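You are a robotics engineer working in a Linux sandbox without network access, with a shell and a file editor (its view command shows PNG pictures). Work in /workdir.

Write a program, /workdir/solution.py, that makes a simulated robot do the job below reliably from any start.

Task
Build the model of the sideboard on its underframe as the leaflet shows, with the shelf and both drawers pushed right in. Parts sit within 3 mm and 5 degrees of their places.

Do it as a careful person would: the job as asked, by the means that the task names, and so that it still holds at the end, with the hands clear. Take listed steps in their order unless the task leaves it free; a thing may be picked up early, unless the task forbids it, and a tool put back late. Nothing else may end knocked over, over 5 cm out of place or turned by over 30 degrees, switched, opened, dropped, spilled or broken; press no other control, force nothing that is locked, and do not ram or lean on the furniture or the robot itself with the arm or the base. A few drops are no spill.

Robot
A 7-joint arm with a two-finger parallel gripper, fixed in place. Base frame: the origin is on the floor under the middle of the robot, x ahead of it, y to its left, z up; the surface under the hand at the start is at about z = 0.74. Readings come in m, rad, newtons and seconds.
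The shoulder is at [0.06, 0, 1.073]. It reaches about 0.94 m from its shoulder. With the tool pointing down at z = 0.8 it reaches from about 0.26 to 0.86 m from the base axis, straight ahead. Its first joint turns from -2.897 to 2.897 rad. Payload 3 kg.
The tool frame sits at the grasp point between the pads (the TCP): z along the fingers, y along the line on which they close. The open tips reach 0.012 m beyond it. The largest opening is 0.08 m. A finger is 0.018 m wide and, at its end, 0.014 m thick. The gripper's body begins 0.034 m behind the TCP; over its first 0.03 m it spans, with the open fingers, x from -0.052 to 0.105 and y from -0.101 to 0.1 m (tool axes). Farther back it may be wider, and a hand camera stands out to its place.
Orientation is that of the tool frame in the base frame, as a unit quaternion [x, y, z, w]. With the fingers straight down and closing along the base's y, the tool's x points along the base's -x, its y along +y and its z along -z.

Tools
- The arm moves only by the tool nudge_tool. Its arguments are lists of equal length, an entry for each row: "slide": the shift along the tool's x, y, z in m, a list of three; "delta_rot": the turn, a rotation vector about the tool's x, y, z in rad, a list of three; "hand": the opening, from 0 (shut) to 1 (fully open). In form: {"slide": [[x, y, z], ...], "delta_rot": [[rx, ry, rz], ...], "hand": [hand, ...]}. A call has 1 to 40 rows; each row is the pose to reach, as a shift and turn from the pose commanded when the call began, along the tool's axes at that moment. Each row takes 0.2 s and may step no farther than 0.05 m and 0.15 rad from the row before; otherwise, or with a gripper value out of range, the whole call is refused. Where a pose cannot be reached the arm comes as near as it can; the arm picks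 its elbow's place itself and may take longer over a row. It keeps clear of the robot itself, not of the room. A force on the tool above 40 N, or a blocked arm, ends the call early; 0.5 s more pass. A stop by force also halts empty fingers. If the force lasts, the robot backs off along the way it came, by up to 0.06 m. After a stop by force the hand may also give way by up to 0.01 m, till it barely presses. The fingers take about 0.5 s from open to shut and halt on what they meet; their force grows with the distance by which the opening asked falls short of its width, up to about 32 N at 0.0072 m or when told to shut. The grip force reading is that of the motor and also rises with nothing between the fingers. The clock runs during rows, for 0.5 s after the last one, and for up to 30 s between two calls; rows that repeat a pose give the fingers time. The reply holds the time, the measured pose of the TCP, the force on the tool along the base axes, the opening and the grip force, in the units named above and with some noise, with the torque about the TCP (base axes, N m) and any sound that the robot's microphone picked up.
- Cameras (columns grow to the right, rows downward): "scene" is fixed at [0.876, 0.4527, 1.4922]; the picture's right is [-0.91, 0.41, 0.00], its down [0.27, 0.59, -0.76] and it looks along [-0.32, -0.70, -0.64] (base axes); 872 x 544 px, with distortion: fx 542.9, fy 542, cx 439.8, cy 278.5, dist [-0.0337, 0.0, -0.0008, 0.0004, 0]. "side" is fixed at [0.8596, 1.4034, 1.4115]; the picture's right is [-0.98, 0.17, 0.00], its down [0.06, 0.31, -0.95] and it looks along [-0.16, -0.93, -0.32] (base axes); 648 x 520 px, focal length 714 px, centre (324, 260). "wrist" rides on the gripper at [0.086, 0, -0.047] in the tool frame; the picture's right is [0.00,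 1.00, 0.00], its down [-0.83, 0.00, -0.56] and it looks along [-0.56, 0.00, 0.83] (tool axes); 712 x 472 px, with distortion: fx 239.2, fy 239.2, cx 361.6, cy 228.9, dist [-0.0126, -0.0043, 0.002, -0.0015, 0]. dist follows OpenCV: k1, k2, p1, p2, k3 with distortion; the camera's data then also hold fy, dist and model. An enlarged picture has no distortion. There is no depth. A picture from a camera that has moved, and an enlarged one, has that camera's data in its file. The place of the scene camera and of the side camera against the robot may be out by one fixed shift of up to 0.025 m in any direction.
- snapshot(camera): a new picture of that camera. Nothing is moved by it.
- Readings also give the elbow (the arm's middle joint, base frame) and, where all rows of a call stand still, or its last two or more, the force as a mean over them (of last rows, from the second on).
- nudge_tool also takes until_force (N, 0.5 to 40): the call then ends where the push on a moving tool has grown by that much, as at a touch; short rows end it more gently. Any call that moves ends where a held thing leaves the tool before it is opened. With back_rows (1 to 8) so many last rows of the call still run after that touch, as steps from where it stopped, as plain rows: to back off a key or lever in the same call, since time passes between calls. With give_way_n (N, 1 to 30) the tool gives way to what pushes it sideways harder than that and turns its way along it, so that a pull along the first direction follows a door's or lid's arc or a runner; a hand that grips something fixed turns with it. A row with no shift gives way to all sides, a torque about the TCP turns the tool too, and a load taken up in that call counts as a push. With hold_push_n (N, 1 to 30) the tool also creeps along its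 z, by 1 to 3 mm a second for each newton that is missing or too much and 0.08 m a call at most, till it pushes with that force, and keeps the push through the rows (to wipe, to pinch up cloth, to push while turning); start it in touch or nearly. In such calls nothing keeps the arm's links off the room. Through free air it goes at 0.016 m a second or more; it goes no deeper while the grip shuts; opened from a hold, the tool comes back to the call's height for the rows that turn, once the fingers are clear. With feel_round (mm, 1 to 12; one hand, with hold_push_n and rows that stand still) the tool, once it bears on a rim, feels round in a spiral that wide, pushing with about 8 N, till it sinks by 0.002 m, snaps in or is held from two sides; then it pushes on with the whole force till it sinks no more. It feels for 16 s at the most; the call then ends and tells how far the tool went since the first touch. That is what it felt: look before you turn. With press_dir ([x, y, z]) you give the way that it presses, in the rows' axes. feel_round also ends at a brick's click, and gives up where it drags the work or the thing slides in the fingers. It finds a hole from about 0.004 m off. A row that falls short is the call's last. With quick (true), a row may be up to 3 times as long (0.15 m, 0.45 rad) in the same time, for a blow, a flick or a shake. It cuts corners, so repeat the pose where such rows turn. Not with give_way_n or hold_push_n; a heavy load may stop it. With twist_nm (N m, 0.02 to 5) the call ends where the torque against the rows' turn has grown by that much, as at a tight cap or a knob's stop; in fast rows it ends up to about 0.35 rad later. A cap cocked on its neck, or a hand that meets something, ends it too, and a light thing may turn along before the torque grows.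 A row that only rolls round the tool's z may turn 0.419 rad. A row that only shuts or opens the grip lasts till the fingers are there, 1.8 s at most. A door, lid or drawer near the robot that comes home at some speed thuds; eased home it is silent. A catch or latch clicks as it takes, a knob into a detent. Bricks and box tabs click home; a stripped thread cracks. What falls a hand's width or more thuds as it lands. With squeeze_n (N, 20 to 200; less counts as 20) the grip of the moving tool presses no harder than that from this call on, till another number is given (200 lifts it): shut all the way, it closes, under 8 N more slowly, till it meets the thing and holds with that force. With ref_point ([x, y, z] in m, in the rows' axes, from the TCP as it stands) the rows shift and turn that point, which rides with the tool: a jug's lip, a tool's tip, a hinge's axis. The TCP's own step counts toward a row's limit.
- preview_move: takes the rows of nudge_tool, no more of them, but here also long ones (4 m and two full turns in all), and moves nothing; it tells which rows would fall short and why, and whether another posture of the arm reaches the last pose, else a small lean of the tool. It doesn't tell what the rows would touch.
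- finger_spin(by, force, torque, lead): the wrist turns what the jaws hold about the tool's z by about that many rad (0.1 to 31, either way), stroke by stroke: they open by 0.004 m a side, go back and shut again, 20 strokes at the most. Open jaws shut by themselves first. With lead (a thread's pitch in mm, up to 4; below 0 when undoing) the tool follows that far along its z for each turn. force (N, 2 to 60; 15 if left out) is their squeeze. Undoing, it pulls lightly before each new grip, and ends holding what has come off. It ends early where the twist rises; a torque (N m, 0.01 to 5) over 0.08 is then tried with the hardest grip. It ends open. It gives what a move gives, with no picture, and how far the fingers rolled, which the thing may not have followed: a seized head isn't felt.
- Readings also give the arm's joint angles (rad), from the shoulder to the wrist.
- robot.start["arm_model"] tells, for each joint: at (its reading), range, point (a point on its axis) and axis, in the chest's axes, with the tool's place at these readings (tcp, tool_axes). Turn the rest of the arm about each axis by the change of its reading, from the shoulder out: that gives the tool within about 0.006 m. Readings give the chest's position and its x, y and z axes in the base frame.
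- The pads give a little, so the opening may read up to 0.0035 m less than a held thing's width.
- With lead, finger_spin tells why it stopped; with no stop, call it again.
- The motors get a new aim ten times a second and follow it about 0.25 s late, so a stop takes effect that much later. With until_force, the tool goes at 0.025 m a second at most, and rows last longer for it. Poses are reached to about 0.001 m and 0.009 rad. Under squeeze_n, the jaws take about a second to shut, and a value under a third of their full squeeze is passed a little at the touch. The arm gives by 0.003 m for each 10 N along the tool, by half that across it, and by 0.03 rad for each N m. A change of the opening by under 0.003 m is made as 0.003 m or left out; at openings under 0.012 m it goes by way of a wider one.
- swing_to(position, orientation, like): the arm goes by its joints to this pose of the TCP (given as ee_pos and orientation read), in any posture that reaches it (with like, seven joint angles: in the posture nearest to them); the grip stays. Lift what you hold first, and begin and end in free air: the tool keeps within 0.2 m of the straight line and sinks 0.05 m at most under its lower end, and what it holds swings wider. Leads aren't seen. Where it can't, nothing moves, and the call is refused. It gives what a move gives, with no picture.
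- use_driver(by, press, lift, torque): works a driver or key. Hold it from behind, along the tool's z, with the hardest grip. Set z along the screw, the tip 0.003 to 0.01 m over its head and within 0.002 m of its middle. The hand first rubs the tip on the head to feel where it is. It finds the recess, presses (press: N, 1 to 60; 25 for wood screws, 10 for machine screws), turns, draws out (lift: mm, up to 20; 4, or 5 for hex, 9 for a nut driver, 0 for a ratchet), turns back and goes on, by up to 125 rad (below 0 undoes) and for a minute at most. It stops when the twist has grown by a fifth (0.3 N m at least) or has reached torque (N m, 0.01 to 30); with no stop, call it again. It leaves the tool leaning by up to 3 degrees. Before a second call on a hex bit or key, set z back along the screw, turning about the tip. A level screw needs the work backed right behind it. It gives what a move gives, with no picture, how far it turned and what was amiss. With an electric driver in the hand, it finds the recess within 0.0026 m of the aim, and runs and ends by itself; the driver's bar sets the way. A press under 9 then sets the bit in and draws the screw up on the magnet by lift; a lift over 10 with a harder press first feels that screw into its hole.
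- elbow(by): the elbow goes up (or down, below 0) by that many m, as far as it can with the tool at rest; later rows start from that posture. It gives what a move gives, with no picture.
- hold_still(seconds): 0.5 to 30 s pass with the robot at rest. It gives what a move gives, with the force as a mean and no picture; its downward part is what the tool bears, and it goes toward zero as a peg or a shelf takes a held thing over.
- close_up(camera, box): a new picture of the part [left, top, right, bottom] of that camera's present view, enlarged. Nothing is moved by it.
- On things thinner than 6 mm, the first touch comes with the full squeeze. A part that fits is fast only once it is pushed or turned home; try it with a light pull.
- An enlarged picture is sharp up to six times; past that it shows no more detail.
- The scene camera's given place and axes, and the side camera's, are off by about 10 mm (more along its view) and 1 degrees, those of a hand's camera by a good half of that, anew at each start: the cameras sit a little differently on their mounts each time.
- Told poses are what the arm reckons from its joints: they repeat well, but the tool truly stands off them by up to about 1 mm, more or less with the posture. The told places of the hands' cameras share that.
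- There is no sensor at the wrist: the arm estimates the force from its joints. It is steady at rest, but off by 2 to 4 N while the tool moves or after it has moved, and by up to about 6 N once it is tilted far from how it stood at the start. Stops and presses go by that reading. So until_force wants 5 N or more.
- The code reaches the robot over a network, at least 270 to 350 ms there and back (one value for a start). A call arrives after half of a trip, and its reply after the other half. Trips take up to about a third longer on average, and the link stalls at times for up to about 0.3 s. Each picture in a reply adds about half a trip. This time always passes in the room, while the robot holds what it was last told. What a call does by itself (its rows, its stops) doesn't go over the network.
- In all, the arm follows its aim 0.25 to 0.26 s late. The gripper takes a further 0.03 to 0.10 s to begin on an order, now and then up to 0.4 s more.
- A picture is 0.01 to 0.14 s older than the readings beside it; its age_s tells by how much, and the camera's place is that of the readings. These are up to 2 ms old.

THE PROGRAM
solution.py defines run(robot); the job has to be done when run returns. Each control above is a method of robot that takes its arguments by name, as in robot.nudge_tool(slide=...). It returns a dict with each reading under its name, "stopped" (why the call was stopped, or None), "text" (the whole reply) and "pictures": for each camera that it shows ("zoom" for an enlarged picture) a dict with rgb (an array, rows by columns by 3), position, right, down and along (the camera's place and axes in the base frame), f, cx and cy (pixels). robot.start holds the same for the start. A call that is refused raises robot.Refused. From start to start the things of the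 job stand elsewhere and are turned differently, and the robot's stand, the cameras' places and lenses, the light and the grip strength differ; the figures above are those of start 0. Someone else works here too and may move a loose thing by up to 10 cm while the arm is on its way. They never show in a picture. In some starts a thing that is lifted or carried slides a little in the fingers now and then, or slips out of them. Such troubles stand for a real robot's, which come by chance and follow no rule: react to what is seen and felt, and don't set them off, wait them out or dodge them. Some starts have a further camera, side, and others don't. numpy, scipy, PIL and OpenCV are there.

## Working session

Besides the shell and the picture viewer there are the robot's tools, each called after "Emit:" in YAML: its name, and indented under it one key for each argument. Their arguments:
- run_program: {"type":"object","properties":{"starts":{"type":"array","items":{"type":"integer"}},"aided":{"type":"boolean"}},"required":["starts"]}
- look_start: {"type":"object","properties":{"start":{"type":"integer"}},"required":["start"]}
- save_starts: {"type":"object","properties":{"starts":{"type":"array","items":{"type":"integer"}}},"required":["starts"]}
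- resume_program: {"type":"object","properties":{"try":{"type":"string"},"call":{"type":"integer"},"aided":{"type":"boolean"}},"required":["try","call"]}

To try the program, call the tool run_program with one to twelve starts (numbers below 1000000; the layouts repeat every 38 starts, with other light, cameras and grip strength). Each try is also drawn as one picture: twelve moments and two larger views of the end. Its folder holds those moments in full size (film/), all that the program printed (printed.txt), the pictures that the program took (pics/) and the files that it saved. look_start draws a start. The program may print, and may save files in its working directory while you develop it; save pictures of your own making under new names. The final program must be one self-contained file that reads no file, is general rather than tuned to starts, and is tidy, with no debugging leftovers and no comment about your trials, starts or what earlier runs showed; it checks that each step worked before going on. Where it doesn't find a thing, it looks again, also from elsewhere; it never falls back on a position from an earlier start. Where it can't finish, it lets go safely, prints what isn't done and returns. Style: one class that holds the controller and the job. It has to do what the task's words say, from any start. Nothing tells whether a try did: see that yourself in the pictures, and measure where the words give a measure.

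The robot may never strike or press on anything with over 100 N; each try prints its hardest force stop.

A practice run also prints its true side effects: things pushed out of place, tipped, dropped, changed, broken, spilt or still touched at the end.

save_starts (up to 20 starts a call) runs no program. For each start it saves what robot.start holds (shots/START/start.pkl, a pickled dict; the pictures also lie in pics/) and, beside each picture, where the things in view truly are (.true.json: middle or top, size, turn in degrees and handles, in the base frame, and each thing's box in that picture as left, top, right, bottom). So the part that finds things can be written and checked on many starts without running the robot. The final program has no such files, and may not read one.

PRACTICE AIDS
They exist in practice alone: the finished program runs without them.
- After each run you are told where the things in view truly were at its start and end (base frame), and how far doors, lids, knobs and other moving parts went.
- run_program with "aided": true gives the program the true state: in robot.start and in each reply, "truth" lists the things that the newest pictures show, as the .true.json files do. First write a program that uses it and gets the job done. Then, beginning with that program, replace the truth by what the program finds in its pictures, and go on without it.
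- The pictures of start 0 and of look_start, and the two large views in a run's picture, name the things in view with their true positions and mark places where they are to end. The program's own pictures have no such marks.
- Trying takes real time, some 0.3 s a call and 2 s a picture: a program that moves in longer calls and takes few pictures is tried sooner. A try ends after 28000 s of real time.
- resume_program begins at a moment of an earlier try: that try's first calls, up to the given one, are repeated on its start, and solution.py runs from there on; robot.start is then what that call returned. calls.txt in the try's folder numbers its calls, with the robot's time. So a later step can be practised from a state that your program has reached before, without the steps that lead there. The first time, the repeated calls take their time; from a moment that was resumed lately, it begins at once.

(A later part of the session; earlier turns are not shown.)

```bash
cd /workdir; cat src/35_find.py src/50_robot.py
```

```text
def make_view(picture, opening, correction):
    """A picture of the wrist camera, with the tool's pose and what the hand hides."""
    axes = np.stack([picture["right"], picture["down"], picture["along"]], 1)
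    told = pose(picture["position"], Rotation.from_matrix(axes).as_matrix())
    tool = told @ inv(CAMERA_MOUNT)
    return SimpleNamespace(image=cv2.GaussianBlur(picture["rgb"].astype(np.float32), (0, 0), 0.6),
                           told=told, pose=told @ correction, tool=tool, hand=[(tool, hand_boxes(opening)[:7])],
                           fx=picture["f"], fy=picture.get("fy", picture["f"]), cx=picture["cx"], cy=picture["cy"],
                           dist=np.array(picture.get("dist", np.zeros(5)), float))


def rays_of(view, pixels):
    """Directions in the camera's frame, one unit deep, of these pixels."""
    matrix = np.array([[view.fx, 0, view.cx], [0, view.fy, view.cy], [0, 0, 1]])
    plane = cv2.undistortPointsIter(np.asarray(pixels, float).reshape(-1, 1, 2), matrix, view.dist, None, None, (3, 30, 1e-9))
    return np.c_[plane[:, 0], np.ones(len(plane))]


def level_grid(middle, reach, cell, height):
    """A square of points at one height; the first index runs along x, the second along y."""
    ticks = np.arange(-reach, reach, cell)
    return np.stack(np.meshgrid(middle[0] + ticks, middle[1] + ticks, [height], indexing="ij"), -1)[:, :, 0].astype(np.float32)


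def top_view(view, grid):
    """The picture as if all that it shows lay on the grid, and where that is in sight."""
    rows, cols = view.image.shape[:2]
    coarse = np.stack(np.meshgrid(np.arange(4, cols, 8), np.arange(4, rows, 8)), -1)
    covered = hidden(view.pose[:3, 3], apply(view.pose, 0.2 * rays_of(view, coarse)), view.hand, 2 * MM)
    covered = cv2.resize(covered.reshape(coarse.shape[:2]).astype(np.float32), (cols, rows))
    pixels = project(view, grid).astype(np.float32)
    return sample(view.image, pixels), in_picture(view, pixels) & (sample(covered, pixels) < 0.1)


def brightness(views, points, others):
    """The mean brightness of each row of points, over the views that show them all."""
    found = []
    for view in views:
        pixels = project(view, points)
        if in_picture(view, pixels).all() and not hidden(view.pose[:3, 3], points.reshape(-1, 3), view.hand + others).any():
            found.append(sample(view.image, pixels).mean((1, 2)) / norm(points[0, 0] - view.pose[:3, 3]) ** 4)
    return np.sum(found, 0) if found else np.ones(len(points))


def blueness(colour):
    return np.log((colour[..., 2] + 12) / (colour[..., 0] + 12))


def match_specks(views, middle, height, search):
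    """Marks on the table top that several views show: their number, the view's and the pixel."""
    cell, half = 1.25 * MM, 12
    grid = level_grid(middle, 0.55, cell, height)
    steps = int(search / cell)
    tops = [top_view(view, grid) for view in views]
    table = np.percentile(np.concatenate([blueness(image)[seen][::50] for image, seen in tops]), 85)
    maps = []
    for view, (image, seen) in zip(views, tops):
        bare = (blueness(cv2.blur(image, (5, 5))) > table - 0.3).astype(np.uint8)
        bare = cv2.morphologyEx(bare, cv2.MORPH_CLOSE, np.ones((7, 7)))
        bare &= seen & (norm(grid[..., :2] - view.pose[:2, 3]) < 1.1 * (view.pose[2, 3] - height))
        grey = np.log(image.mean(-1) + 10)
        maps.append((cv2.GaussianBlur(grey, (0, 0), 1) - cv2.GaussianBlur(grey, (0, 0), 4), cv2.erode(bare, np.ones((2 * half + 3,) * 2))))
    border = half + steps + 1
    unused = np.pad(np.ones(np.array(grid.shape[:2]) - 2 * border, np.uint8), border)
    found, number = [], 0
    for marks, bare in maps:
        corners = cv2.goodFeaturesToTrack(marks, 70, 0.05, 14, mask=bare & unused, blockSize=9)
        for j, i in ([] if corners is None else corners[:, 0].astype(int)):
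            unused[i - half:i + half, j - half:j + half] = 0
            patch = marks[i - half:i + half + 1, j - half:j + half + 1]
            sightings = []
            for index, (other, other_bare) in enumerate(maps):
                if other_bare[i, j]:
                    window = other[i - half - steps:i + half + steps + 1, j - half - steps:j + half + steps + 1]
                    peak = best_match(cv2.matchTemplate(window, patch, cv2.TM_CCOEFF_NORMED))
                    if peak is not None:
                        sightings.append((number, index, *project(views[index], grid[i, j] + np.r_[peak - steps, 0] * cell)))
            if len(sightings) > 1:
                found, number = found + sightings, number + 1
    return np.array(found).reshape(-1, 4)


def best_match(scores):
    """Row and column of a clear, round peak, to a fraction of a cell."""
    _, top, _, (j, i) = cv2.minMaxLoc(scores)
    if top < 0.72 or not (0 < i < len(scores) - 1 and 0 < j < len(scores) - 1):
        return None
    s = scores[i - 1:i + 2, j - 1:j + 2]
    mixed = (s[0, 0] + s[2, 2] - s[0, 2] - s[2, 0]) / 4
    curve = np.array([[s[0, 1] - 2 * top + s[2, 1], mixed], [mixed, s[1, 0] - 2 * top + s[1, 2]]])
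    if np.linalg.eigvalsh(curve)[1] > -0.03:
        return None
    return (i, j) - np.linalg.solve(curve, [(s[2, 1] - s[0, 1]) / 2, (s[1, 2] - s[1, 0]) / 2])


def calibrate(views, middle):
    """How the wrist camera sits on its mount, the table's height and the number of marks that agree.

    The answer is the one with which all views put each mark of the table top at the same place.
    """
    values = np.r_[np.zeros(6), TABLE_HEIGHT]
    told = np.array([view.told for view in views])
    agreeing = 0
    for search in (28 * MM, 6 * MM, 3 * MM):
        found = match_specks(views, middle, values[6], search)
        if len(found) < 30:
            break
        mark, index = found[:, :2].T.astype(int)
        rays = rays_of(views[0], found[:, 2:])

        def misses(trial):
            cameras = (told @ pose(trial[:3], trial[3:6]))[index]
            way = np.einsum("nij,nj->ni", cameras[:, :3, :3], rays)
            above = cameras[:, 2, 3:] - trial[6]
            spots = cameras[:, :2, 3] - way[:, :2] * above / way[:, 2:]
            means = np.stack([np.bincount(mark, column) for column in spots.T], 1) / np.bincount(mark)[:, None]
            return np.r_[((spots - means[mark]) * 0.3 / above).ravel(), np.full(60, trial[6] - TABLE_HEIGHT)] / MM

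        for scale in (search / MM / 6, 0.4):
            values = least_squares(misses, values, loss="cauchy", f_scale=scale, x_scale=MM).x
        agreeing = int((np.abs(misses(values)[:2 * len(mark)]) < 0.5).sum() // 2)
        for view in views:
            view.pose = view.told @ pose(values[:3], values[3:6])
    return pose(values[:3], values[3:6]), values[6], agreeing


def level_edges(views, grid):
    """The edges that the views agree on at the grid's height, as complex numbers of twice their angle."""
    total, count = np.zeros(grid.shape[:2], np.complex64), np.full(grid.shape[:2], 0.6, np.float32)
    for view in views:
        image, seen = top_view(view, grid)
        along_x, along_y = cv2.Sobel(image, -1, 0, 1) / 4, cv2.Sobel(image, -1, 1, 0) / 4
        edges = ((along_x + 1j * along_y) ** 2).sum(-1)
        faint = (2 * EDGE_CONTRAST * (cv2.blur(image.mean(-1), (5, 5)) + 25)) ** 2
        weight = seen / (1 + (norm(grid - view.pose[:3, 3]) / 0.6) ** 4)
        total += weight * edges / (np.abs(edges) + faint)
        count += weight
    return gaussian_filter(total / count, 0.8)


def likely_poses(views, shape, table, levels, middle, reach, turn, count):
    """Poses of a shape on the table that suit the edges at these levels over it (mm)."""
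    points, along = shape.points, shape.along
    radius = norm(points[:, :2]).max()
    cell = max(2 * MM, radius / 70)
    layers = []
    for level in np.array(levels) * MM:
        grid = level_grid(middle, (fft.next_fast_len(int(2 * (reach + radius) / cell)) - 0.5) * cell / 2, cell, table + level)
        chosen = (np.abs(points[:, 2] - level) < 4 * MM) & (np.abs(along[:, 2]) < 0.9)
        layers.append((fft.fft2(level_edges(views, grid)), points[chosen, 0] + 1j * points[chosen, 1],
                       -np.exp(2j * np.arctan2(along[chosen, 1], along[chosen, 0]))))
    best, best_yaw = np.full(grid.shape[:2], -np.inf), np.zeros(grid.shape[:2])
    for yaw in np.arange(0, turn, min(2.5 * cell / radius, 0.08)):
        spectrum = 0
        for edges, spots, angles in layers:
            pattern = np.zeros(edges.shape, np.complex64)
            cells = spots * np.exp(1j * yaw) / cell
            np.add.at(pattern, (np.rint(cells.real).astype(int), np.rint(cells.imag).astype(int)), angles * np.exp(2j * yaw))
            spectrum = spectrum + edges * fft.fft2(pattern).conj()
        score = fft.ifft2(spectrum).real
        best_yaw[score > best] = yaw
        best = np.maximum(best, score)
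    best[norm(grid[..., :2] - middle[:2]) > reach] = -np.inf
    poses = []
    for _ in range(count):
        peak = np.unravel_index(best.argmax(), best.shape)
        poses.append(flat(*grid[peak][:2], table, best_yaw[peak]))
        best[norm(grid[..., :2] - grid[peak][:2]) < radius / 6] = -np.inf
    return poses


# ---------------------------------------------------------------- the job

LYING = np.array([5 * MM, 5 * MM, 0.3 * MM, 0.002, 0.002, 0.1])
TAPS = [(0, 0)] + [(radius * MM * np.cos(angle), radius * MM * np.sin(angle))
                   for radius, count in ((1.3, 4), (2.2, 8)) for angle in np.arange(count) * 2 * np.pi / count]
ROBOT_COLUMN = (EYE, np.array([box((-150, 170), 280, (0, 1200))]))


class Stuck(Exception):
    """The job can't go on."""


class Lost(Exception):
    """The part is no longer in the fingers."""


class Sideboard:
    """Drives the arm and builds the model."""

    def __init__(self, robot):
        self.robot = robot
        self.reply = robot.start
        self.offset = np.zeros(3)
        self.offsets = []
        self.arm = make_arm(robot.start)
        self.aim = self.tool()
        self.aim_doubt = 1.0
        self.opening = WIDEST
        self.correction = EYE
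        self.lens = make_view(robot.start["pictures"]["wrist"], WIDEST, EYE)
        self.table = TABLE_HEIGHT
        self.things = []
        self.model = None
        self.held = None
        self.hold = EYE
        self.grip = None
        self.ground = None
        self.done = 0

    # ------------------------------------------------------------ moving

    def tool(self):
        """The measured pose of the tool, in the frame in which the wrist camera is told."""
        return pose(self.reply["ee_pos"] + self.offset, Rotation.from_quat(self.reply["orientation"]).as_matrix())

    def heed(self, reply):
        """Keep the readings of a move, and see that the part is still in the fingers."""
        self.reply = reply
        if self.held:
            gone = reply["gripper_width"] < self.grip.width / 3
            if reply["stopped"] or not gone:
                self.held.pose = self.tool() @ self.hold
            if gone:
                self.held, self.aim, self.aim_doubt = None, self.tool(), 1.0
                log('LOST', reply['stopped'])  #DEV
                raise Lost

    def send(self, rows, free=True, **options):
        """Go through these poses; tells whether the arm got to the last one.

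        Rows count from the commanded pose, which is never told, so it is reckoned along and
        drawn toward the readings whenever the tool stands free.
        """
        while rows:
            steps = list(itertools.takewhile(lambda step: norm(rotvec(step)) < 2.9, (inv(self.aim) @ row for row in rows[:ROWS])))
            self.heed(self.robot.nudge_tool(slide=[step[:3, 3].tolist() for step in steps],
                                            delta_rot=[rotvec(step).tolist() for step in steps],
                                            hand=[self.opening / WIDEST] * len(steps), **options))
            self.aim, rows = rows[len(steps) - 1], rows[len(steps):]
            miss = inv(self.aim) @ self.tool()
            if self.reply["stopped"] or norm(miss[:3, 3]) > 0.012 or norm(rotvec(miss)) > 0.06:
                self.aim, self.aim_doubt = self.tool(), 1.0
                return False
            if free:
                way = max(norm(step[:3, 3]) for step in steps)
                shift_doubt = self.aim_doubt * (1 + (way / 0.08) ** 2)
                self.aim = self.aim @ pose(miss[:3, 3] * shift_doubt / (1 + shift_doubt),
                                           rotvec(miss) * self.aim_doubt / (1 + self.aim_doubt))
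                self.aim_doubt = self.aim_doubt / (1 + self.aim_doubt) + 0.002
        return True

    def line(self, goal, step=0.02, rest=1, **options):
        return self.send(rows_between(self.aim, goal, step) + [goal] * rest, **options)

    def set_hand(self, opening, **options):
        self.opening = float(np.clip(opening, 0, WIDEST))
        self.send([self.aim], free=False, **options)

    def stands(self, thing, without=()):
        return not any(thing is other for other in (self.held, *without))

    def solids(self, *without):
        """All that stands on the table."""
        return [solid for thing in self.things if self.stands(thing, without) for solid in placed(SHAPES[thing.kind], thing.pose)]

    def travel(self, goal, *then):
        """Go to a pose in free air, swivelling the arm on the way so that it also gets to the poses after it."""
        ahead = [row for a, b in zip((goal, *then), then) for row in rows_between(a, b)]
        blocked, margin = [], 0.025
        rows = self.route(goal, margin)
        for _ in range(30):
            count, posture = next_swivel(self.arm, self.reply["joint angles"], [self.aim] + rows, ahead, blocked)
            if not self.send(rows[:count]):
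                blocked.append(self.reply["joint angles"])
                margin += 0.08 * bool(self.reply["stopped"])
                if len(blocked) > 4:
                    break
                rows = self.route(goal, margin)
            elif posture is None:
                return
            else:
                rows = rows[count:] or [goal]
                if not self.swivel(posture):
                    blocked.append(posture)
        if norm(goal[:3, 3] - self.aim[:3, 3]) > 0.04:
            raise Stuck("the arm doesn't get to where it has to be")

    def swivel(self, posture):
        """Change the arm's posture with the tool where it is; tells whether the robot did it."""
        try:
            self.heed(self.robot.swing_to(position=self.reply["ee_pos"], orientation=self.reply["orientation"], like=posture.tolist()))
        except self.robot.Refused:
            log('NOTE swivel refused', posture)  #DEV
            return False
        log('     swivel', posture, np.array(self.reply['joint angles']), pv(inv(self.aim) @ self.tool()), self.reply['stopped'] or '')  #DEV
        self.aim, self.aim_doubt = self.tool(), 1.0
        return norm(posture - self.reply["joint angles"]) < 0.4

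    def route(self, goal, margin):
        """Rows to the goal, clear of all things; a part in the hand goes low and, where it can, over bare table."""
        if norm(goal[:3, 3] - self.aim[:3, 3]) < 0.03 and norm(rotvec(inv(goal) @ self.aim)) < 0.3:
            return rows_between(self.aim, goal) + [goal]
        tops = height_map(self.solids(), 0.016)
        heights = np.maximum(tops, self.table + 0.02) + margin
        points = filling([(EYE, hand_boxes(max(self.opening, self.reply["gripper_width"])))], 0.02)
        if self.held:
            load = filling([(self.hold, SHAPES[self.held.kind].hull[None])], 0.02)
            points = np.vstack([points, load])
            risks = ((tops > 0) + 2 * (height_map(placed(self.whole(self.model), self.model.pose), 0.05) > 0)
                     + 3 * (self.ground < -0.01) + 100 * height_map([ROBOT_COLUMN], 0.01))

        def cost(polar):
            tools = from_polar(*polar.T)
            awkward = 4 * cramp(polar) + np.maximum(0, [stretch(tools) - ARM_LENGTH + 0.02, (0.32 - polar[:, 1]) / 4]).sum(0) / 0.004
            exposed = 4 * risks[cells_of(carried(load, tools))].mean(1) + (polar[:, 2] - self.table) / 0.05 if self.held else 0
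            return np.sum(1 + awkward + exposed) + np.abs(np.diff(polar[:, 2])).sum() / 0.02

        ways = (lowest_way([to_polar(self.aim), first, last, to_polar(goal)], points, heights, 0 if self.held else self.table + 0.125)
                for first in polars_round(self.aim) for last in polars_round(goal))
        across = [within_reach(tool) for tool in from_polar(*min(ways, key=cost).T)]
        stops = [self.aim, across[0], *across[:-1:3], across[-1], across[-1], goal, goal]
        return [row for a, b in zip(stops, stops[1:]) for row in rows_between(a, b, ROW_SHIFT + MM, ROW_TURN + 0.005)]

    # ------------------------------------------------------------ seeing

    def look(self, points=None):
        """A view from the wrist, enlarged to these points if any are given."""
        reply = None
        if points is not None:
            view = self.lens
            view.pose = self.tool() @ CAMERA_MOUNT @ self.correction
            size = np.array(view.image.shape[1::-1])
            pixels = project(view, points)
            pixels = pixels[in_picture(view, pixels)]
            if len(pixels):
                low, high = pixels.min(0), pixels.max(0)
                half = size / 2 * np.clip(((high - low + 30) / size).max(), 0.17, 1)
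                middle = np.clip((low + high) / 2, half, size - half)
                if half[0] < 0.42 * size[0]:
                    reply = self.robot.close_up(camera="wrist", box=np.r_[middle - half, middle + half].astype(int).tolist())
        reply = reply or self.robot.snapshot(camera="wrist")
        view = make_view(next(iter(reply["pictures"].values())), self.reply["gripper_width"], self.correction)
        self.offsets.append(view.tool[:3, 3] - self.reply["ee_pos"])
        change = np.median(self.offsets[-9:], 0) - self.offset
        self.offset, self.aim = self.offset + change, shifted(self.aim, change)
        if self.held:
            view.hand += placed(SHAPES[self.held.kind], view.tool @ self.hold)
        return view

    def add(self, kind, where, base=None, seat=None):
        self.things.append(SimpleNamespace(kind=kind, pose=where, home=where, handled=False, base=base, seat=seat))
        return self.things[-1]

    def all_of(self, kind):
        return [thing for thing in self.things if thing.kind == kind]

    def members(self, base):
        return [thing for thing in self.things if thing.base is base]

    def whole(self, base):
        """The shape of a thing with all that sits in it."""
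        return join([(SHAPES[base.kind], EYE)] + [(SHAPES[part.kind], inv(base.pose) @ part.pose) for part in self.members(base)])

    def shift_whole(self, base, where):
        for part in self.members(base):
            part.pose = where @ inv(base.pose) @ part.pose
        base.pose = where

    def find(self, views, shape, levels, middle, reach, without=(), two_ways=True, rest=EYE, count=10):
        """Places for a shape that rests so on the table, clear of the known things and of each other, the best first."""
        others, resting = self.solids(*without), join([(shape, rest)])
        taken, fits, seen = others + [ROBOT_COLUMN], [], []

        def is_free(where):
            return clearance([(where @ rest, shape.hull[None])], taken) > -8 * MM

        for guess in filter(is_free, likely_poses(views, resting, self.table, levels, middle, reach, np.pi * (2 - two_ways), count)):
            guess = search_pose(views, resting, guess, others, (5 * MM, 5 * MM, 0, 0, 0, 0.04), 4)
            fits += [fit_pose(views, resting, guess @ turn, others, LYING) for turn in (EYE, HALF_TURN)[:1 + two_ways]]
        for fit in sorted(fits, key=lambda fit: -fit.support):
            if fit.count > 40 and is_free(fit.pose):
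                fit.pose = fit.pose @ rest
                seen.append(fit)
                taken.append((fit.pose, shape.hull[None]))
        return seen

    def survey(self):
        """Look over the table, learn how the camera sits, and find the kit."""
        scene = self.robot.start["pictures"]["scene"]
        spot = scene["position"] + scene["along"] * (self.table - scene["position"][2]) / scene["along"][2]
        bearing = np.arctan2(*(spot - SHOULDER)[1::-1])
        middle = from_polar(bearing, 0.45, self.table)[:3, 3]
        side = 1 if to_polar(self.aim)[0] > bearing else -1
        self.line(shifted(self.aim, UP * (1.1 - self.aim[2, 3])), 0.04, 0)
        tours = ([(0.65 * side, 0.38, 1.08), (0.55 * side, 0.54, 1.1, 0.9 * side), (0.1 * side, 0.52, 1.08, 1.7), (0, 0.42, 1.1, 3.0, 0, -0.3),
                  (0, 0.36, 1.04), (-0.1 * side, 0.52, 1.08, -1.5), (-0.55 * side, 0.54, 1.1, -0.9 * side), (-0.65 * side, 0.38, 1.08)],
                 [(-side, 0.5, 1.06, 0.8), (-0.3 * side, 0.45, 1.03, 0.5), (0.3 * side, 0.45, 1.03, -0.5), (side, 0.5, 1.06, -0.8)])
        views = []
        for tour in tours:
            for turn, *rest in tour:
                self.travel(from_polar(bearing + turn, *rest))
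                views.append(self.look())
            self.correction, self.table, marks = calibrate(views, middle)
            if marks > 60 and self.find_kit(views, middle):
                return
        raise Stuck("the kit was not found on the table")

    def find_kit(self, views, middle):
        self.things = []
        for kind, number, least in (("bottom board", 2, 0.7), ("top board", 2, 0.7), ("underframe", 1, 0.65), ("upright rack", 1, 0.55),
                                    ("panel rack", 1, 0.55), ("drawer", 2, 0.62), ("leaflet", 1, 0.6)):
            contents = RACK_CONTENTS.get(kind, [])
            shape = join([(SHAPES[kind], EYE)] + [(SHAPES[name], in_slot(k)) for k, name in enumerate(contents)])
            fits = self.find(views, shape, LEVELS[kind], middle, 0.65, two_ways=kind not in ("upright rack", "leaflet"))[:number]
            if len(fits) < number or fits[-1].support < least:
                return False
            for fit in fits:
                if kind == "underframe" and fit.pose[:3, 1] @ (fit.pose[:3, 3] - SHOULDER) < 0:
                    fit.pose = fit.pose @ HALF_TURN
                base = self.add(kind, fit.pose)
                if kind == "drawer":
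                    self.tell_front(views, base)
                for k, name in enumerate(contents):
                    self.add(name, fit.pose @ in_slot(k), base, in_slot(k))
        self.model = self.all_of("underframe")[0]
        feet = np.vstack([apply(thing.pose, corners(SHAPES[thing.kind]))[:, :2] for thing in self.things if thing.kind != "leaflet"])
        self.ground = depth_map(feet)
        return True

    def tell_front(self, views, drawer):
        """Turn what is known of a drawer so that its dark wall is its front."""
        rims = np.array([[(x, y, 39) for x in range(-24, 25, 4)] for y in (-37.5, 37.5)]) * MM
        front, back = brightness(views, apply(drawer.pose, rims), self.solids(drawer))
        log('     front %.2f' % (front / back))  #DEV
        if front > back:
            drawer.pose = drawer.pose @ HALF_TURN
```

```bash
cd /workdir; cat src/60_handle.py src/65_handle.py
```

```text
    def measure(self, views, thing, spread, search=None, whole=False, expected=None):
        """Fit a thing, or the thing with all that sits in it, to the views; nothing is changed by it."""
        shape = self.whole(thing) if whole else SHAPES[thing.kind]
        others = self.solids(thing, *(self.members(thing) if whole else ()))
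        where = thing.pose if search is None else search_pose(views, shape, thing.pose, others, search)
        return fit_pose(views, shape, where, others, spread, thing.pose if expected is None else expected)

    def locate(self, view, base):
        """Bring a thing on the table, with all that sits in it, up to date from this view."""
        level = flat(*base.pose[:2, 3], self.table, yaw_of(base.pose))
        rest = inv(level) @ base.pose if apart(SHAPES[base.kind], level, base.pose) > 4 * MM else EYE
        shape, others = join([(self.whole(base), rest)]), self.solids(base, *self.members(base))
        where = search_pose([view], shape, base.pose @ inv(rest), others, (4 * MM, 4 * MM, 0, 0, 0, 0.025))
        fit = fit_pose([view], shape, where, others, LYING, level)
        log('     locate %s sup %.2f n%d d %s' % (base.kind, fit.support, fit.count, pv(rest @ inv(base.pose) @ fit.pose)))  #DEV
        if fit.count < 40 or fit.support < 0.55:
            return False
        self.shift_whole(base, fit.pose @ rest)
        return True

    def seek(self, base, *likely):
        """Look round for a thing that is no longer where it stood; these poses of it are likely."""
        bearing, radius = to_polar(base.pose @ pose(SHAPES[base.kind].hull.mean(0)))[:2]
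        views = []
        for reach, least, tour in ((0.16, 0.72, ((-0.12, -0.06, 0.5), (0, 0.05, 0), (0.12, -0.06, -0.5))),
                                   (0.3, 0.58, ((0.2, 0.04, -1.2), (0, -0.16, 0), (-0.2, 0.04, 1.2)))):
            for sideways, outward, twist in tour:
                near = np.clip(radius + outward, 0.32, 0.72)
                self.travel(from_polar(bearing + sideways / near, near, self.table + 0.29, twist))
                views.append(self.look())
            pickle.dump((views, self.things, self.things.index(base), likely, self.table), open('seek%04d.pkl' % self.robot.n, 'wb'))  #DEV
            fit = self.best_pose(views, base, reach, likely)
            log('NOTE seek', base.kind, fit and '%.2f %s' % (fit.support, pv(fit.pose)))  #DEV
            if fit and fit.support > least:
                self.shift_whole(base, fit.pose)
                if base.kind == "drawer":
                    self.tell_front(views, base)
                return
        raise Stuck(f"the {base.kind} was not found again")

    def best_pose(self, views, base, reach, likely):
        """The best fit of a thing near where it was last known; a part may also lean on something."""
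        shape, without = self.whole(base), [base, *self.members(base)]
        others, middle = self.solids(*without), apply(base.pose, shape.hull.mean(0))

        def found(rest, levels, count):
            return self.find(views, shape, levels, middle, reach, without, False, rest, count)[:2]

        def top_down(rest):
            heights = apply(rest, corners(shape))[:, 2] / MM
            return np.arange(heights.max(), heights.min() + 3, -8)

        def merit(fit):
            return fit.worth * fit.support

        rest = lying(base.kind)[0]
        fits = found(rest, (36, 47, 144) if base is self.model else LEVELS.get(base.kind, top_down(rest)), 10)
        for fit in fits:
            fit.worth *= 1.15
        if base.kind in PARTS:
            fits += [settle(views, shape, where, others) for where in [fit.pose for fit in fits] + list(likely)]
            if max((fit.support for fit in fits if fit.worth > 300), default=0) < 0.8:
                guesses = sorted((fit for rest in leaning(base.kind) for fit in found(rest, top_down(rest), 3)), key=merit)
                fits += [settle(views, shape, fit.pose, others) for fit in guesses[-10:]]
        if not fits:
            return None
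        best = max(fits, key=merit)
        where = max((best.pose @ turn for turn in like_poses(base.kind)), key=lambda where: where[2, 2])
        sides = [fit_pose(views, shape, where @ turn, others, np.full(6, 0.2 * MM)) for turn in (EYE, HALF_TURN)]
        best.pose = max(sides, key=lambda fit: fit.worth * (1 + 0.03 * fit.pose[:3, 0] @ base.pose[:3, 0])).pose
        return best

    def measure_hold(self, view, far=True):
        """See how the part sits in the fingers: it may have slid along the pads and turned about their axis."""
        shape = SHAPES[self.held.kind]
        in_hand = join([(shape, self.hold)])
        in_hand.weight *= 1 + 4 * np.abs(in_hand.along[:, 1])
        bare = SimpleNamespace(**{**vars(view), "hand": view.hand[:1]})
        others = self.solids()
        fit = fit_pose([bare], in_hand, view.tool, others, np.array([0.2 * MM, 0.5 * MM, 0.2 * MM, 0.0015, 0.002, 0.0015]))
        kept = fit.support
        log('     kept %.2f w%.0f %s' % (fit.support, fit.worth, pv(inv(view.tool) @ fit.pose)))  #DEV
        slides = [pose(-view.tool[2, :3] * (1, 0, 1) * sink * MM, (0, turn, 0)) for sink in (0, 8, 16, 24) for turn in (0, -0.14, 0.14)]
        for slide in slides[:None if far and kept < 0.78 else 1]:
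            slid = view.tool @ slide
            for share in (1, 0.4):
                slid = search_pose([bare], in_hand, slid, others, np.array([5 * MM, 0, 5 * MM, 0, 0.08, 0]) * share, 7)
            slid = fit_pose([bare], in_hand, slid, others, np.array([2 * MM, 0.3 * MM, 2 * MM, 0.0015, 0.03, 0.0015]))
            if slid.support > kept + (0.1 if slide is slides[0] else 0.2) and slid.worth > 1.1 * fit.worth:
                fit = slid
        self.hold = inv(view.tool) @ fit.pose @ self.hold
        view.hand = bare.hand + placed(shape, view.tool @ self.hold)
        return fit

    # ------------------------------------------------------------ handling

    def effort(self, tool, opening, *without):
        """Near zero where the arm gets to this pose with ease and the hand has room, above one where not."""
        table = flat(0, 0, self.table), np.array([box(3000, 3000, (-600, -4))])
        room = clearance([(tool, hand_boxes(opening))], self.solids(*without) + [ROBOT_COLUMN, table], 0.02)
        return (max(strain(tool), strain(shifted(tool, UP * 0.07)), 0.3 * cramp(to_polar(tool))) + 0.03 * abs(to_polar(tool)[3])
                + max(0, 4 * MM - room) / (2 * MM) + 0.1 * (1 - room / 0.02))

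    def take(self, part, grip):
        """Look at a part from above its grip, close on it and lift it; tells whether that worked."""
        base = part.base or part
        self.opening = grip.opening
        goal = part.pose @ grip.pose
        self.travel(within_reach(shifted(goal, UP * 0.07)), goal, within_reach(shifted(goal, UP * 0.08)))
        view = self.look(apply(base.pose, SHAPES[base.kind].points) if base is not part else None)
        if not self.locate(view, base):
            self.seek(base)
            return False
        if base is not part:
            loose = 10 * part.handled
            spread = np.array([0.3 + 0.1 * loose, 2, 0.2, 2, 4 + 10 * loose, 4 + loose]) * MM
            part.pose = self.measure([view], part, spread, (MM, 0, 0, 0, 0.17, 0) if loose else None).pose
        goal = part.pose @ grip.pose
        depth = apply(part.pose, corners(SHAPES[part.kind]))[:, 2].max() - goal[2, 3] + 0.015
        self.line(shifted(goal, UP * (depth + 4 * MM)))
        if self.line(goal, 4 * MM, until_force=9):
            self.set_hand(0)
            if abs(self.reply["gripper_width"] - grip.width + 1.5 * MM) < 2.6 * MM:
                off = inv(self.tool()) @ goal
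                self.hold = pose(off[:3, 3] * (1, 0, 1), rotvec(off) * (0, 1, 0)) @ inv(grip.pose)
                self.held, self.grip, part.base = part, grip, None
                self.line(within_reach(shifted(self.aim, UP * 0.05)), 0.012)
                self.measure_hold(self.look())
                return True
            self.set_hand(grip.opening)
        self.line(within_reach(shifted(self.aim, UP * 0.05)))
        return False

    def has_slid(self):
        """Is the part in the hand far from where it was gripped?"""
        return apart(SHAPES[self.held.kind], self.hold, inv(self.grip.pose)) > 8 * MM

    def carrying(self, where):
        """The tool pose that puts the part in the hand at this pose."""
        return where @ inv(self.hold)

    def sight(self, base, seat, aside, *then):
        """From beside the seat, see both the part in the hand and the thing that is to take it."""
        for _ in range(3):
            self.travel(self.carrying(base.pose @ shifted(seat, aside)), *[self.carrying(base.pose @ shifted(seat, way)) for way in then])
            view = self.look()
            self.measure_hold(view)
            if self.locate(view, base):
                return
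            self.seek(base)
        raise Stuck(f"the {base.kind} can't be made out")

    def steady(self, goal):
        """Go to the goal, and turn off it and back till the tool's attitude is right for the part in it."""
        self.line(goal)
        levers = apply(self.hold, corners(SHAPES[self.held.kind]))
        for _ in range(4):
            error = rotvec(inv(goal) @ self.tool())
            if norm(np.cross(error, levers)).max() < 0.65 * MM:
                break
            self.send([goal @ pose(turn=-error / norm(error) * 0.012)] + [goal] * 2)

    def height_over(self, target):
        """How far the part in the hand has still to sink, at its highest corner."""
        points = corners(SHAPES[self.held.kind])
        return (apply(self.tool() @ self.hold, points) - apply(target, points))[:, 2].max()

    def enter(self, target, rim):
        """Tap round till the part is past a rim of its seat; gives where the seat proved to be."""
        def over(spot, height):
            return self.carrying(shifted(spot, UP * (rim + height)))

        if not self.line(over(target, 3 * MM), 8 * MM, 0, until_force=9):
            return None
        self.steady(over(target, 2.5 * MM))
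        for x, y in TAPS:
            spot = target @ flat(x, y)
            lift = [over(spot, 2 * MM)] * 3 if x or y else []
            self.send(lift + [over(spot, height * MM) for height in (0.5, -1.5, -3, -3)], free=False)
            log('     TAP %s rim %.1f at %.1f %.1f left %.1f' % (self.held.kind, rim / MM, x / MM, y / MM, (self.height_over(target) - rim) / MM))  #DEV
            if self.height_over(target) < rim - 1.4 * MM:
                return spot
        return None

    def lower(self, base, seat, rims, aside, rest=0.0):
        """Lower the part in the hand into its seat and let go; tells whether it went in.

        rims are the heights (mm) over the seat at which it has to find its way, rest where it is let go.
        """
        part, rest = self.held, (rest + 0.3) * MM
        for _ in range(3):
            self.sight(base, seat, np.add(aside, (0, 0, rims[0] + 28)) * MM, UP * (rims[0] + 25) * MM, 0 * UP, UP * 0.07)
            target = base.pose @ seat
            self.line(self.carrying(shifted(target, UP * (rims[0] + 25) * MM)), 0.025, 0)
            for rim in rims:
                target = self.enter(target, rim * MM)
                if target is None:
                    break
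            else:
                self.line(self.carrying(shifted(target, UP * rest)), 2 * MM, free=False, until_force=8)
                if "board" in part.kind:
                    self.measure_hold(self.look())
                log('     LEFT %.1f' % ((self.height_over(target) - rest) / MM))  #DEV
                if self.height_over(target) < rest + (1.6 if base is self.model else 8) * MM:
                    self.let_go(base, seat)
                    return True
            self.line(shifted(self.aim, UP * (rims[0] * MM + 0.02 - self.height_over(base.pose @ seat))), 0.01, free=False)
        return False

    def let_go(self, base=None, seat=None, away=UP * 0.07):
        part = self.held
        part.pose, part.base, part.seat = self.tool() @ self.hold, base, seat
        self.held = None
        if base is self.model and part.kind in PANELS:
            self.cage()
        self.set_hand(self.grip.opening)
        self.line(within_reach(shifted(self.aim, away)), 0.015)

    def cage(self):
        """Keep the fingers close beside a panel, without holding it, till it stands at rest."""
        self.set_hand(8.5 * MM)
        self.send([self.aim] * 4, free=False)

    def sits_well(self, part, spread, search):
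        """Look at a part that was let go and tell whether it is in its seat."""
        view = self.look()
        part.pose = part.base.pose @ part.seat
        self.locate(view, part.base)
        fit = self.measure([view], part, np.array(spread) * MM, np.array(search) * MM)
        off = apart(SHAPES[part.kind], fit.pose, part.pose)
        log('     SITS %s off %.1f sup %.2f' % (part.kind, off / MM, fit.support))  #DEV
        if off > 2.2 * MM:
            part.pose = fit.pose
        return fit.support > 0.5 and off <= 2.2 * MM

    def free_spot(self, solids, tools, *spots):
        """A pose on the table, its y about away from the robot, with room for these solids and easy for these tool poses."""
        bare = np.uint8(height_map(self.solids() + [ROBOT_COLUMN], 0) == 0)
        room = np.minimum(cv2.distanceTransform(bare, cv2.DIST_L2, 5) * MAP_CELL, self.ground + 0.03)
        spots = np.array([*spots] + [flat(*from_polar(bearing, distance, 0)[:2, 3], self.table, bearing - np.pi / 2 + yaw)
                                     for bearing in to_polar(self.model.pose)[0] + np.arange(-1, 1.01, 0.08)
                                     for distance in np.arange(0.37, 0.72, 0.03) for yaw in (0, -0.4, 0.4)])
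        merits = (np.minimum(room[cells_of(carried(filling(solids, 0.02), spots))].min(1), 0.07)
                  - 0.02 * norm(spots[:, :3, 3] - self.aim[:3, 3]) - 0.05 * np.abs(norm(spots[:, :2, 3] - SHOULDER[:2]) - 0.53))
        return spots[max(np.argsort(merits)[-100:], key=lambda k: merits[k] - 0.06 * sum(self.effort(spots[k] @ tool, WIDEST) for tool in tools))]

    def free_slot(self):
        """The best rack and seat in it for the part in the hand, if the hand can put it into one."""
        def effort(rack, seat):
            return self.effort(self.carrying(rack.pose @ seat), self.grip.opening)

        kind = self.held.kind
        slots = [(rack, in_slot(k) @ turn) for rack in self.things if kind in RACK_CONTENTS.get(rack.kind, ())
                 or kind in PANELS and rack.kind in RACK_CONTENTS
                 for k in range(6) if all(abs(other.seat[0, 3] - RACK_SLOTS[k] * MM) > 0.01 for other in self.members(rack))
                 for turn in (EYE, HALF_TURN)]
        return min((slot for slot in slots if effort(*slot) < 1.2), default=None,
                   key=lambda slot: effort(*slot) + 8 * slot[1][0, 3] + (kind not in RACK_CONTENTS[slot[0].kind]))

    def set_down(self):
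        """Put the part in the hand away: a plate into a rack where the hand can, anything else on the table."""
        part, slot = self.held, self.free_slot()
        part.handled = True
        if slot and self.lower(*slot, (22,), (0, 0, 0)):
            part.pose = part.base.pose @ part.seat
            return
        rest = min(lying(part.kind), key=lambda rest: self.carrying(rest)[2, 2])

        def tool_on(spot):
            tool = self.carrying(spot @ rest)
            lowest = filling([(tool, hand_boxes(WIDEST))], 1)[:, 2].min()
            return shifted(tool, UP * (0.3 * MM + max(0, spot[2, 3] - lowest)))

        grips = drawer_grips(28) if part.kind == "drawer" else []
        spot = self.free_spot([(rest, SHAPES[part.kind].hull[None])], [tool_on(EYE)] + [grip.pose for grip in grips],
                              *[part.home] * ("board" in part.kind))
        self.travel(within_reach(shifted(tool_on(spot), UP * 0.04)), tool_on(spot))
        self.measure_hold(self.look())
        self.line(shifted(tool_on(spot), UP * 0.012))
        if not self.line(tool_on(spot), 3 * MM, free=False, until_force=7) and self.aim[2, 3] > tool_on(spot)[2, 3] + 4 * MM:
            self.line(tool_on(spot), 3 * MM, free=False, until_force=12)
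        self.let_go()
        part.pose = spot @ rest

    def bring_near(self, part):
        """Move a part that can't be gripped as its seat asks to a place where it can."""
        def effort(where, grip):
            return self.effort(where @ grip.pose, grip.opening, part)

        where, grip = min(itertools.product([part.pose @ turn for turn in like_poses(part.kind)], spare_grips(part.kind)),
                          key=lambda option: effort(*option) + 0.5 * (1 + option[1].pose[2, 2]) + 0.2 * (option[1].width < 0.01))
        log('NOTE near effort %.2f' % effort(where, grip), pv(grip.pose), to_polar(where @ grip.pose))  #DEV
        if effort(where, grip) > 2:
            raise Stuck(f"the hand has no room to take the {part.kind}")
        part.pose = where
        if self.take(part, grip):
            self.set_down()
```

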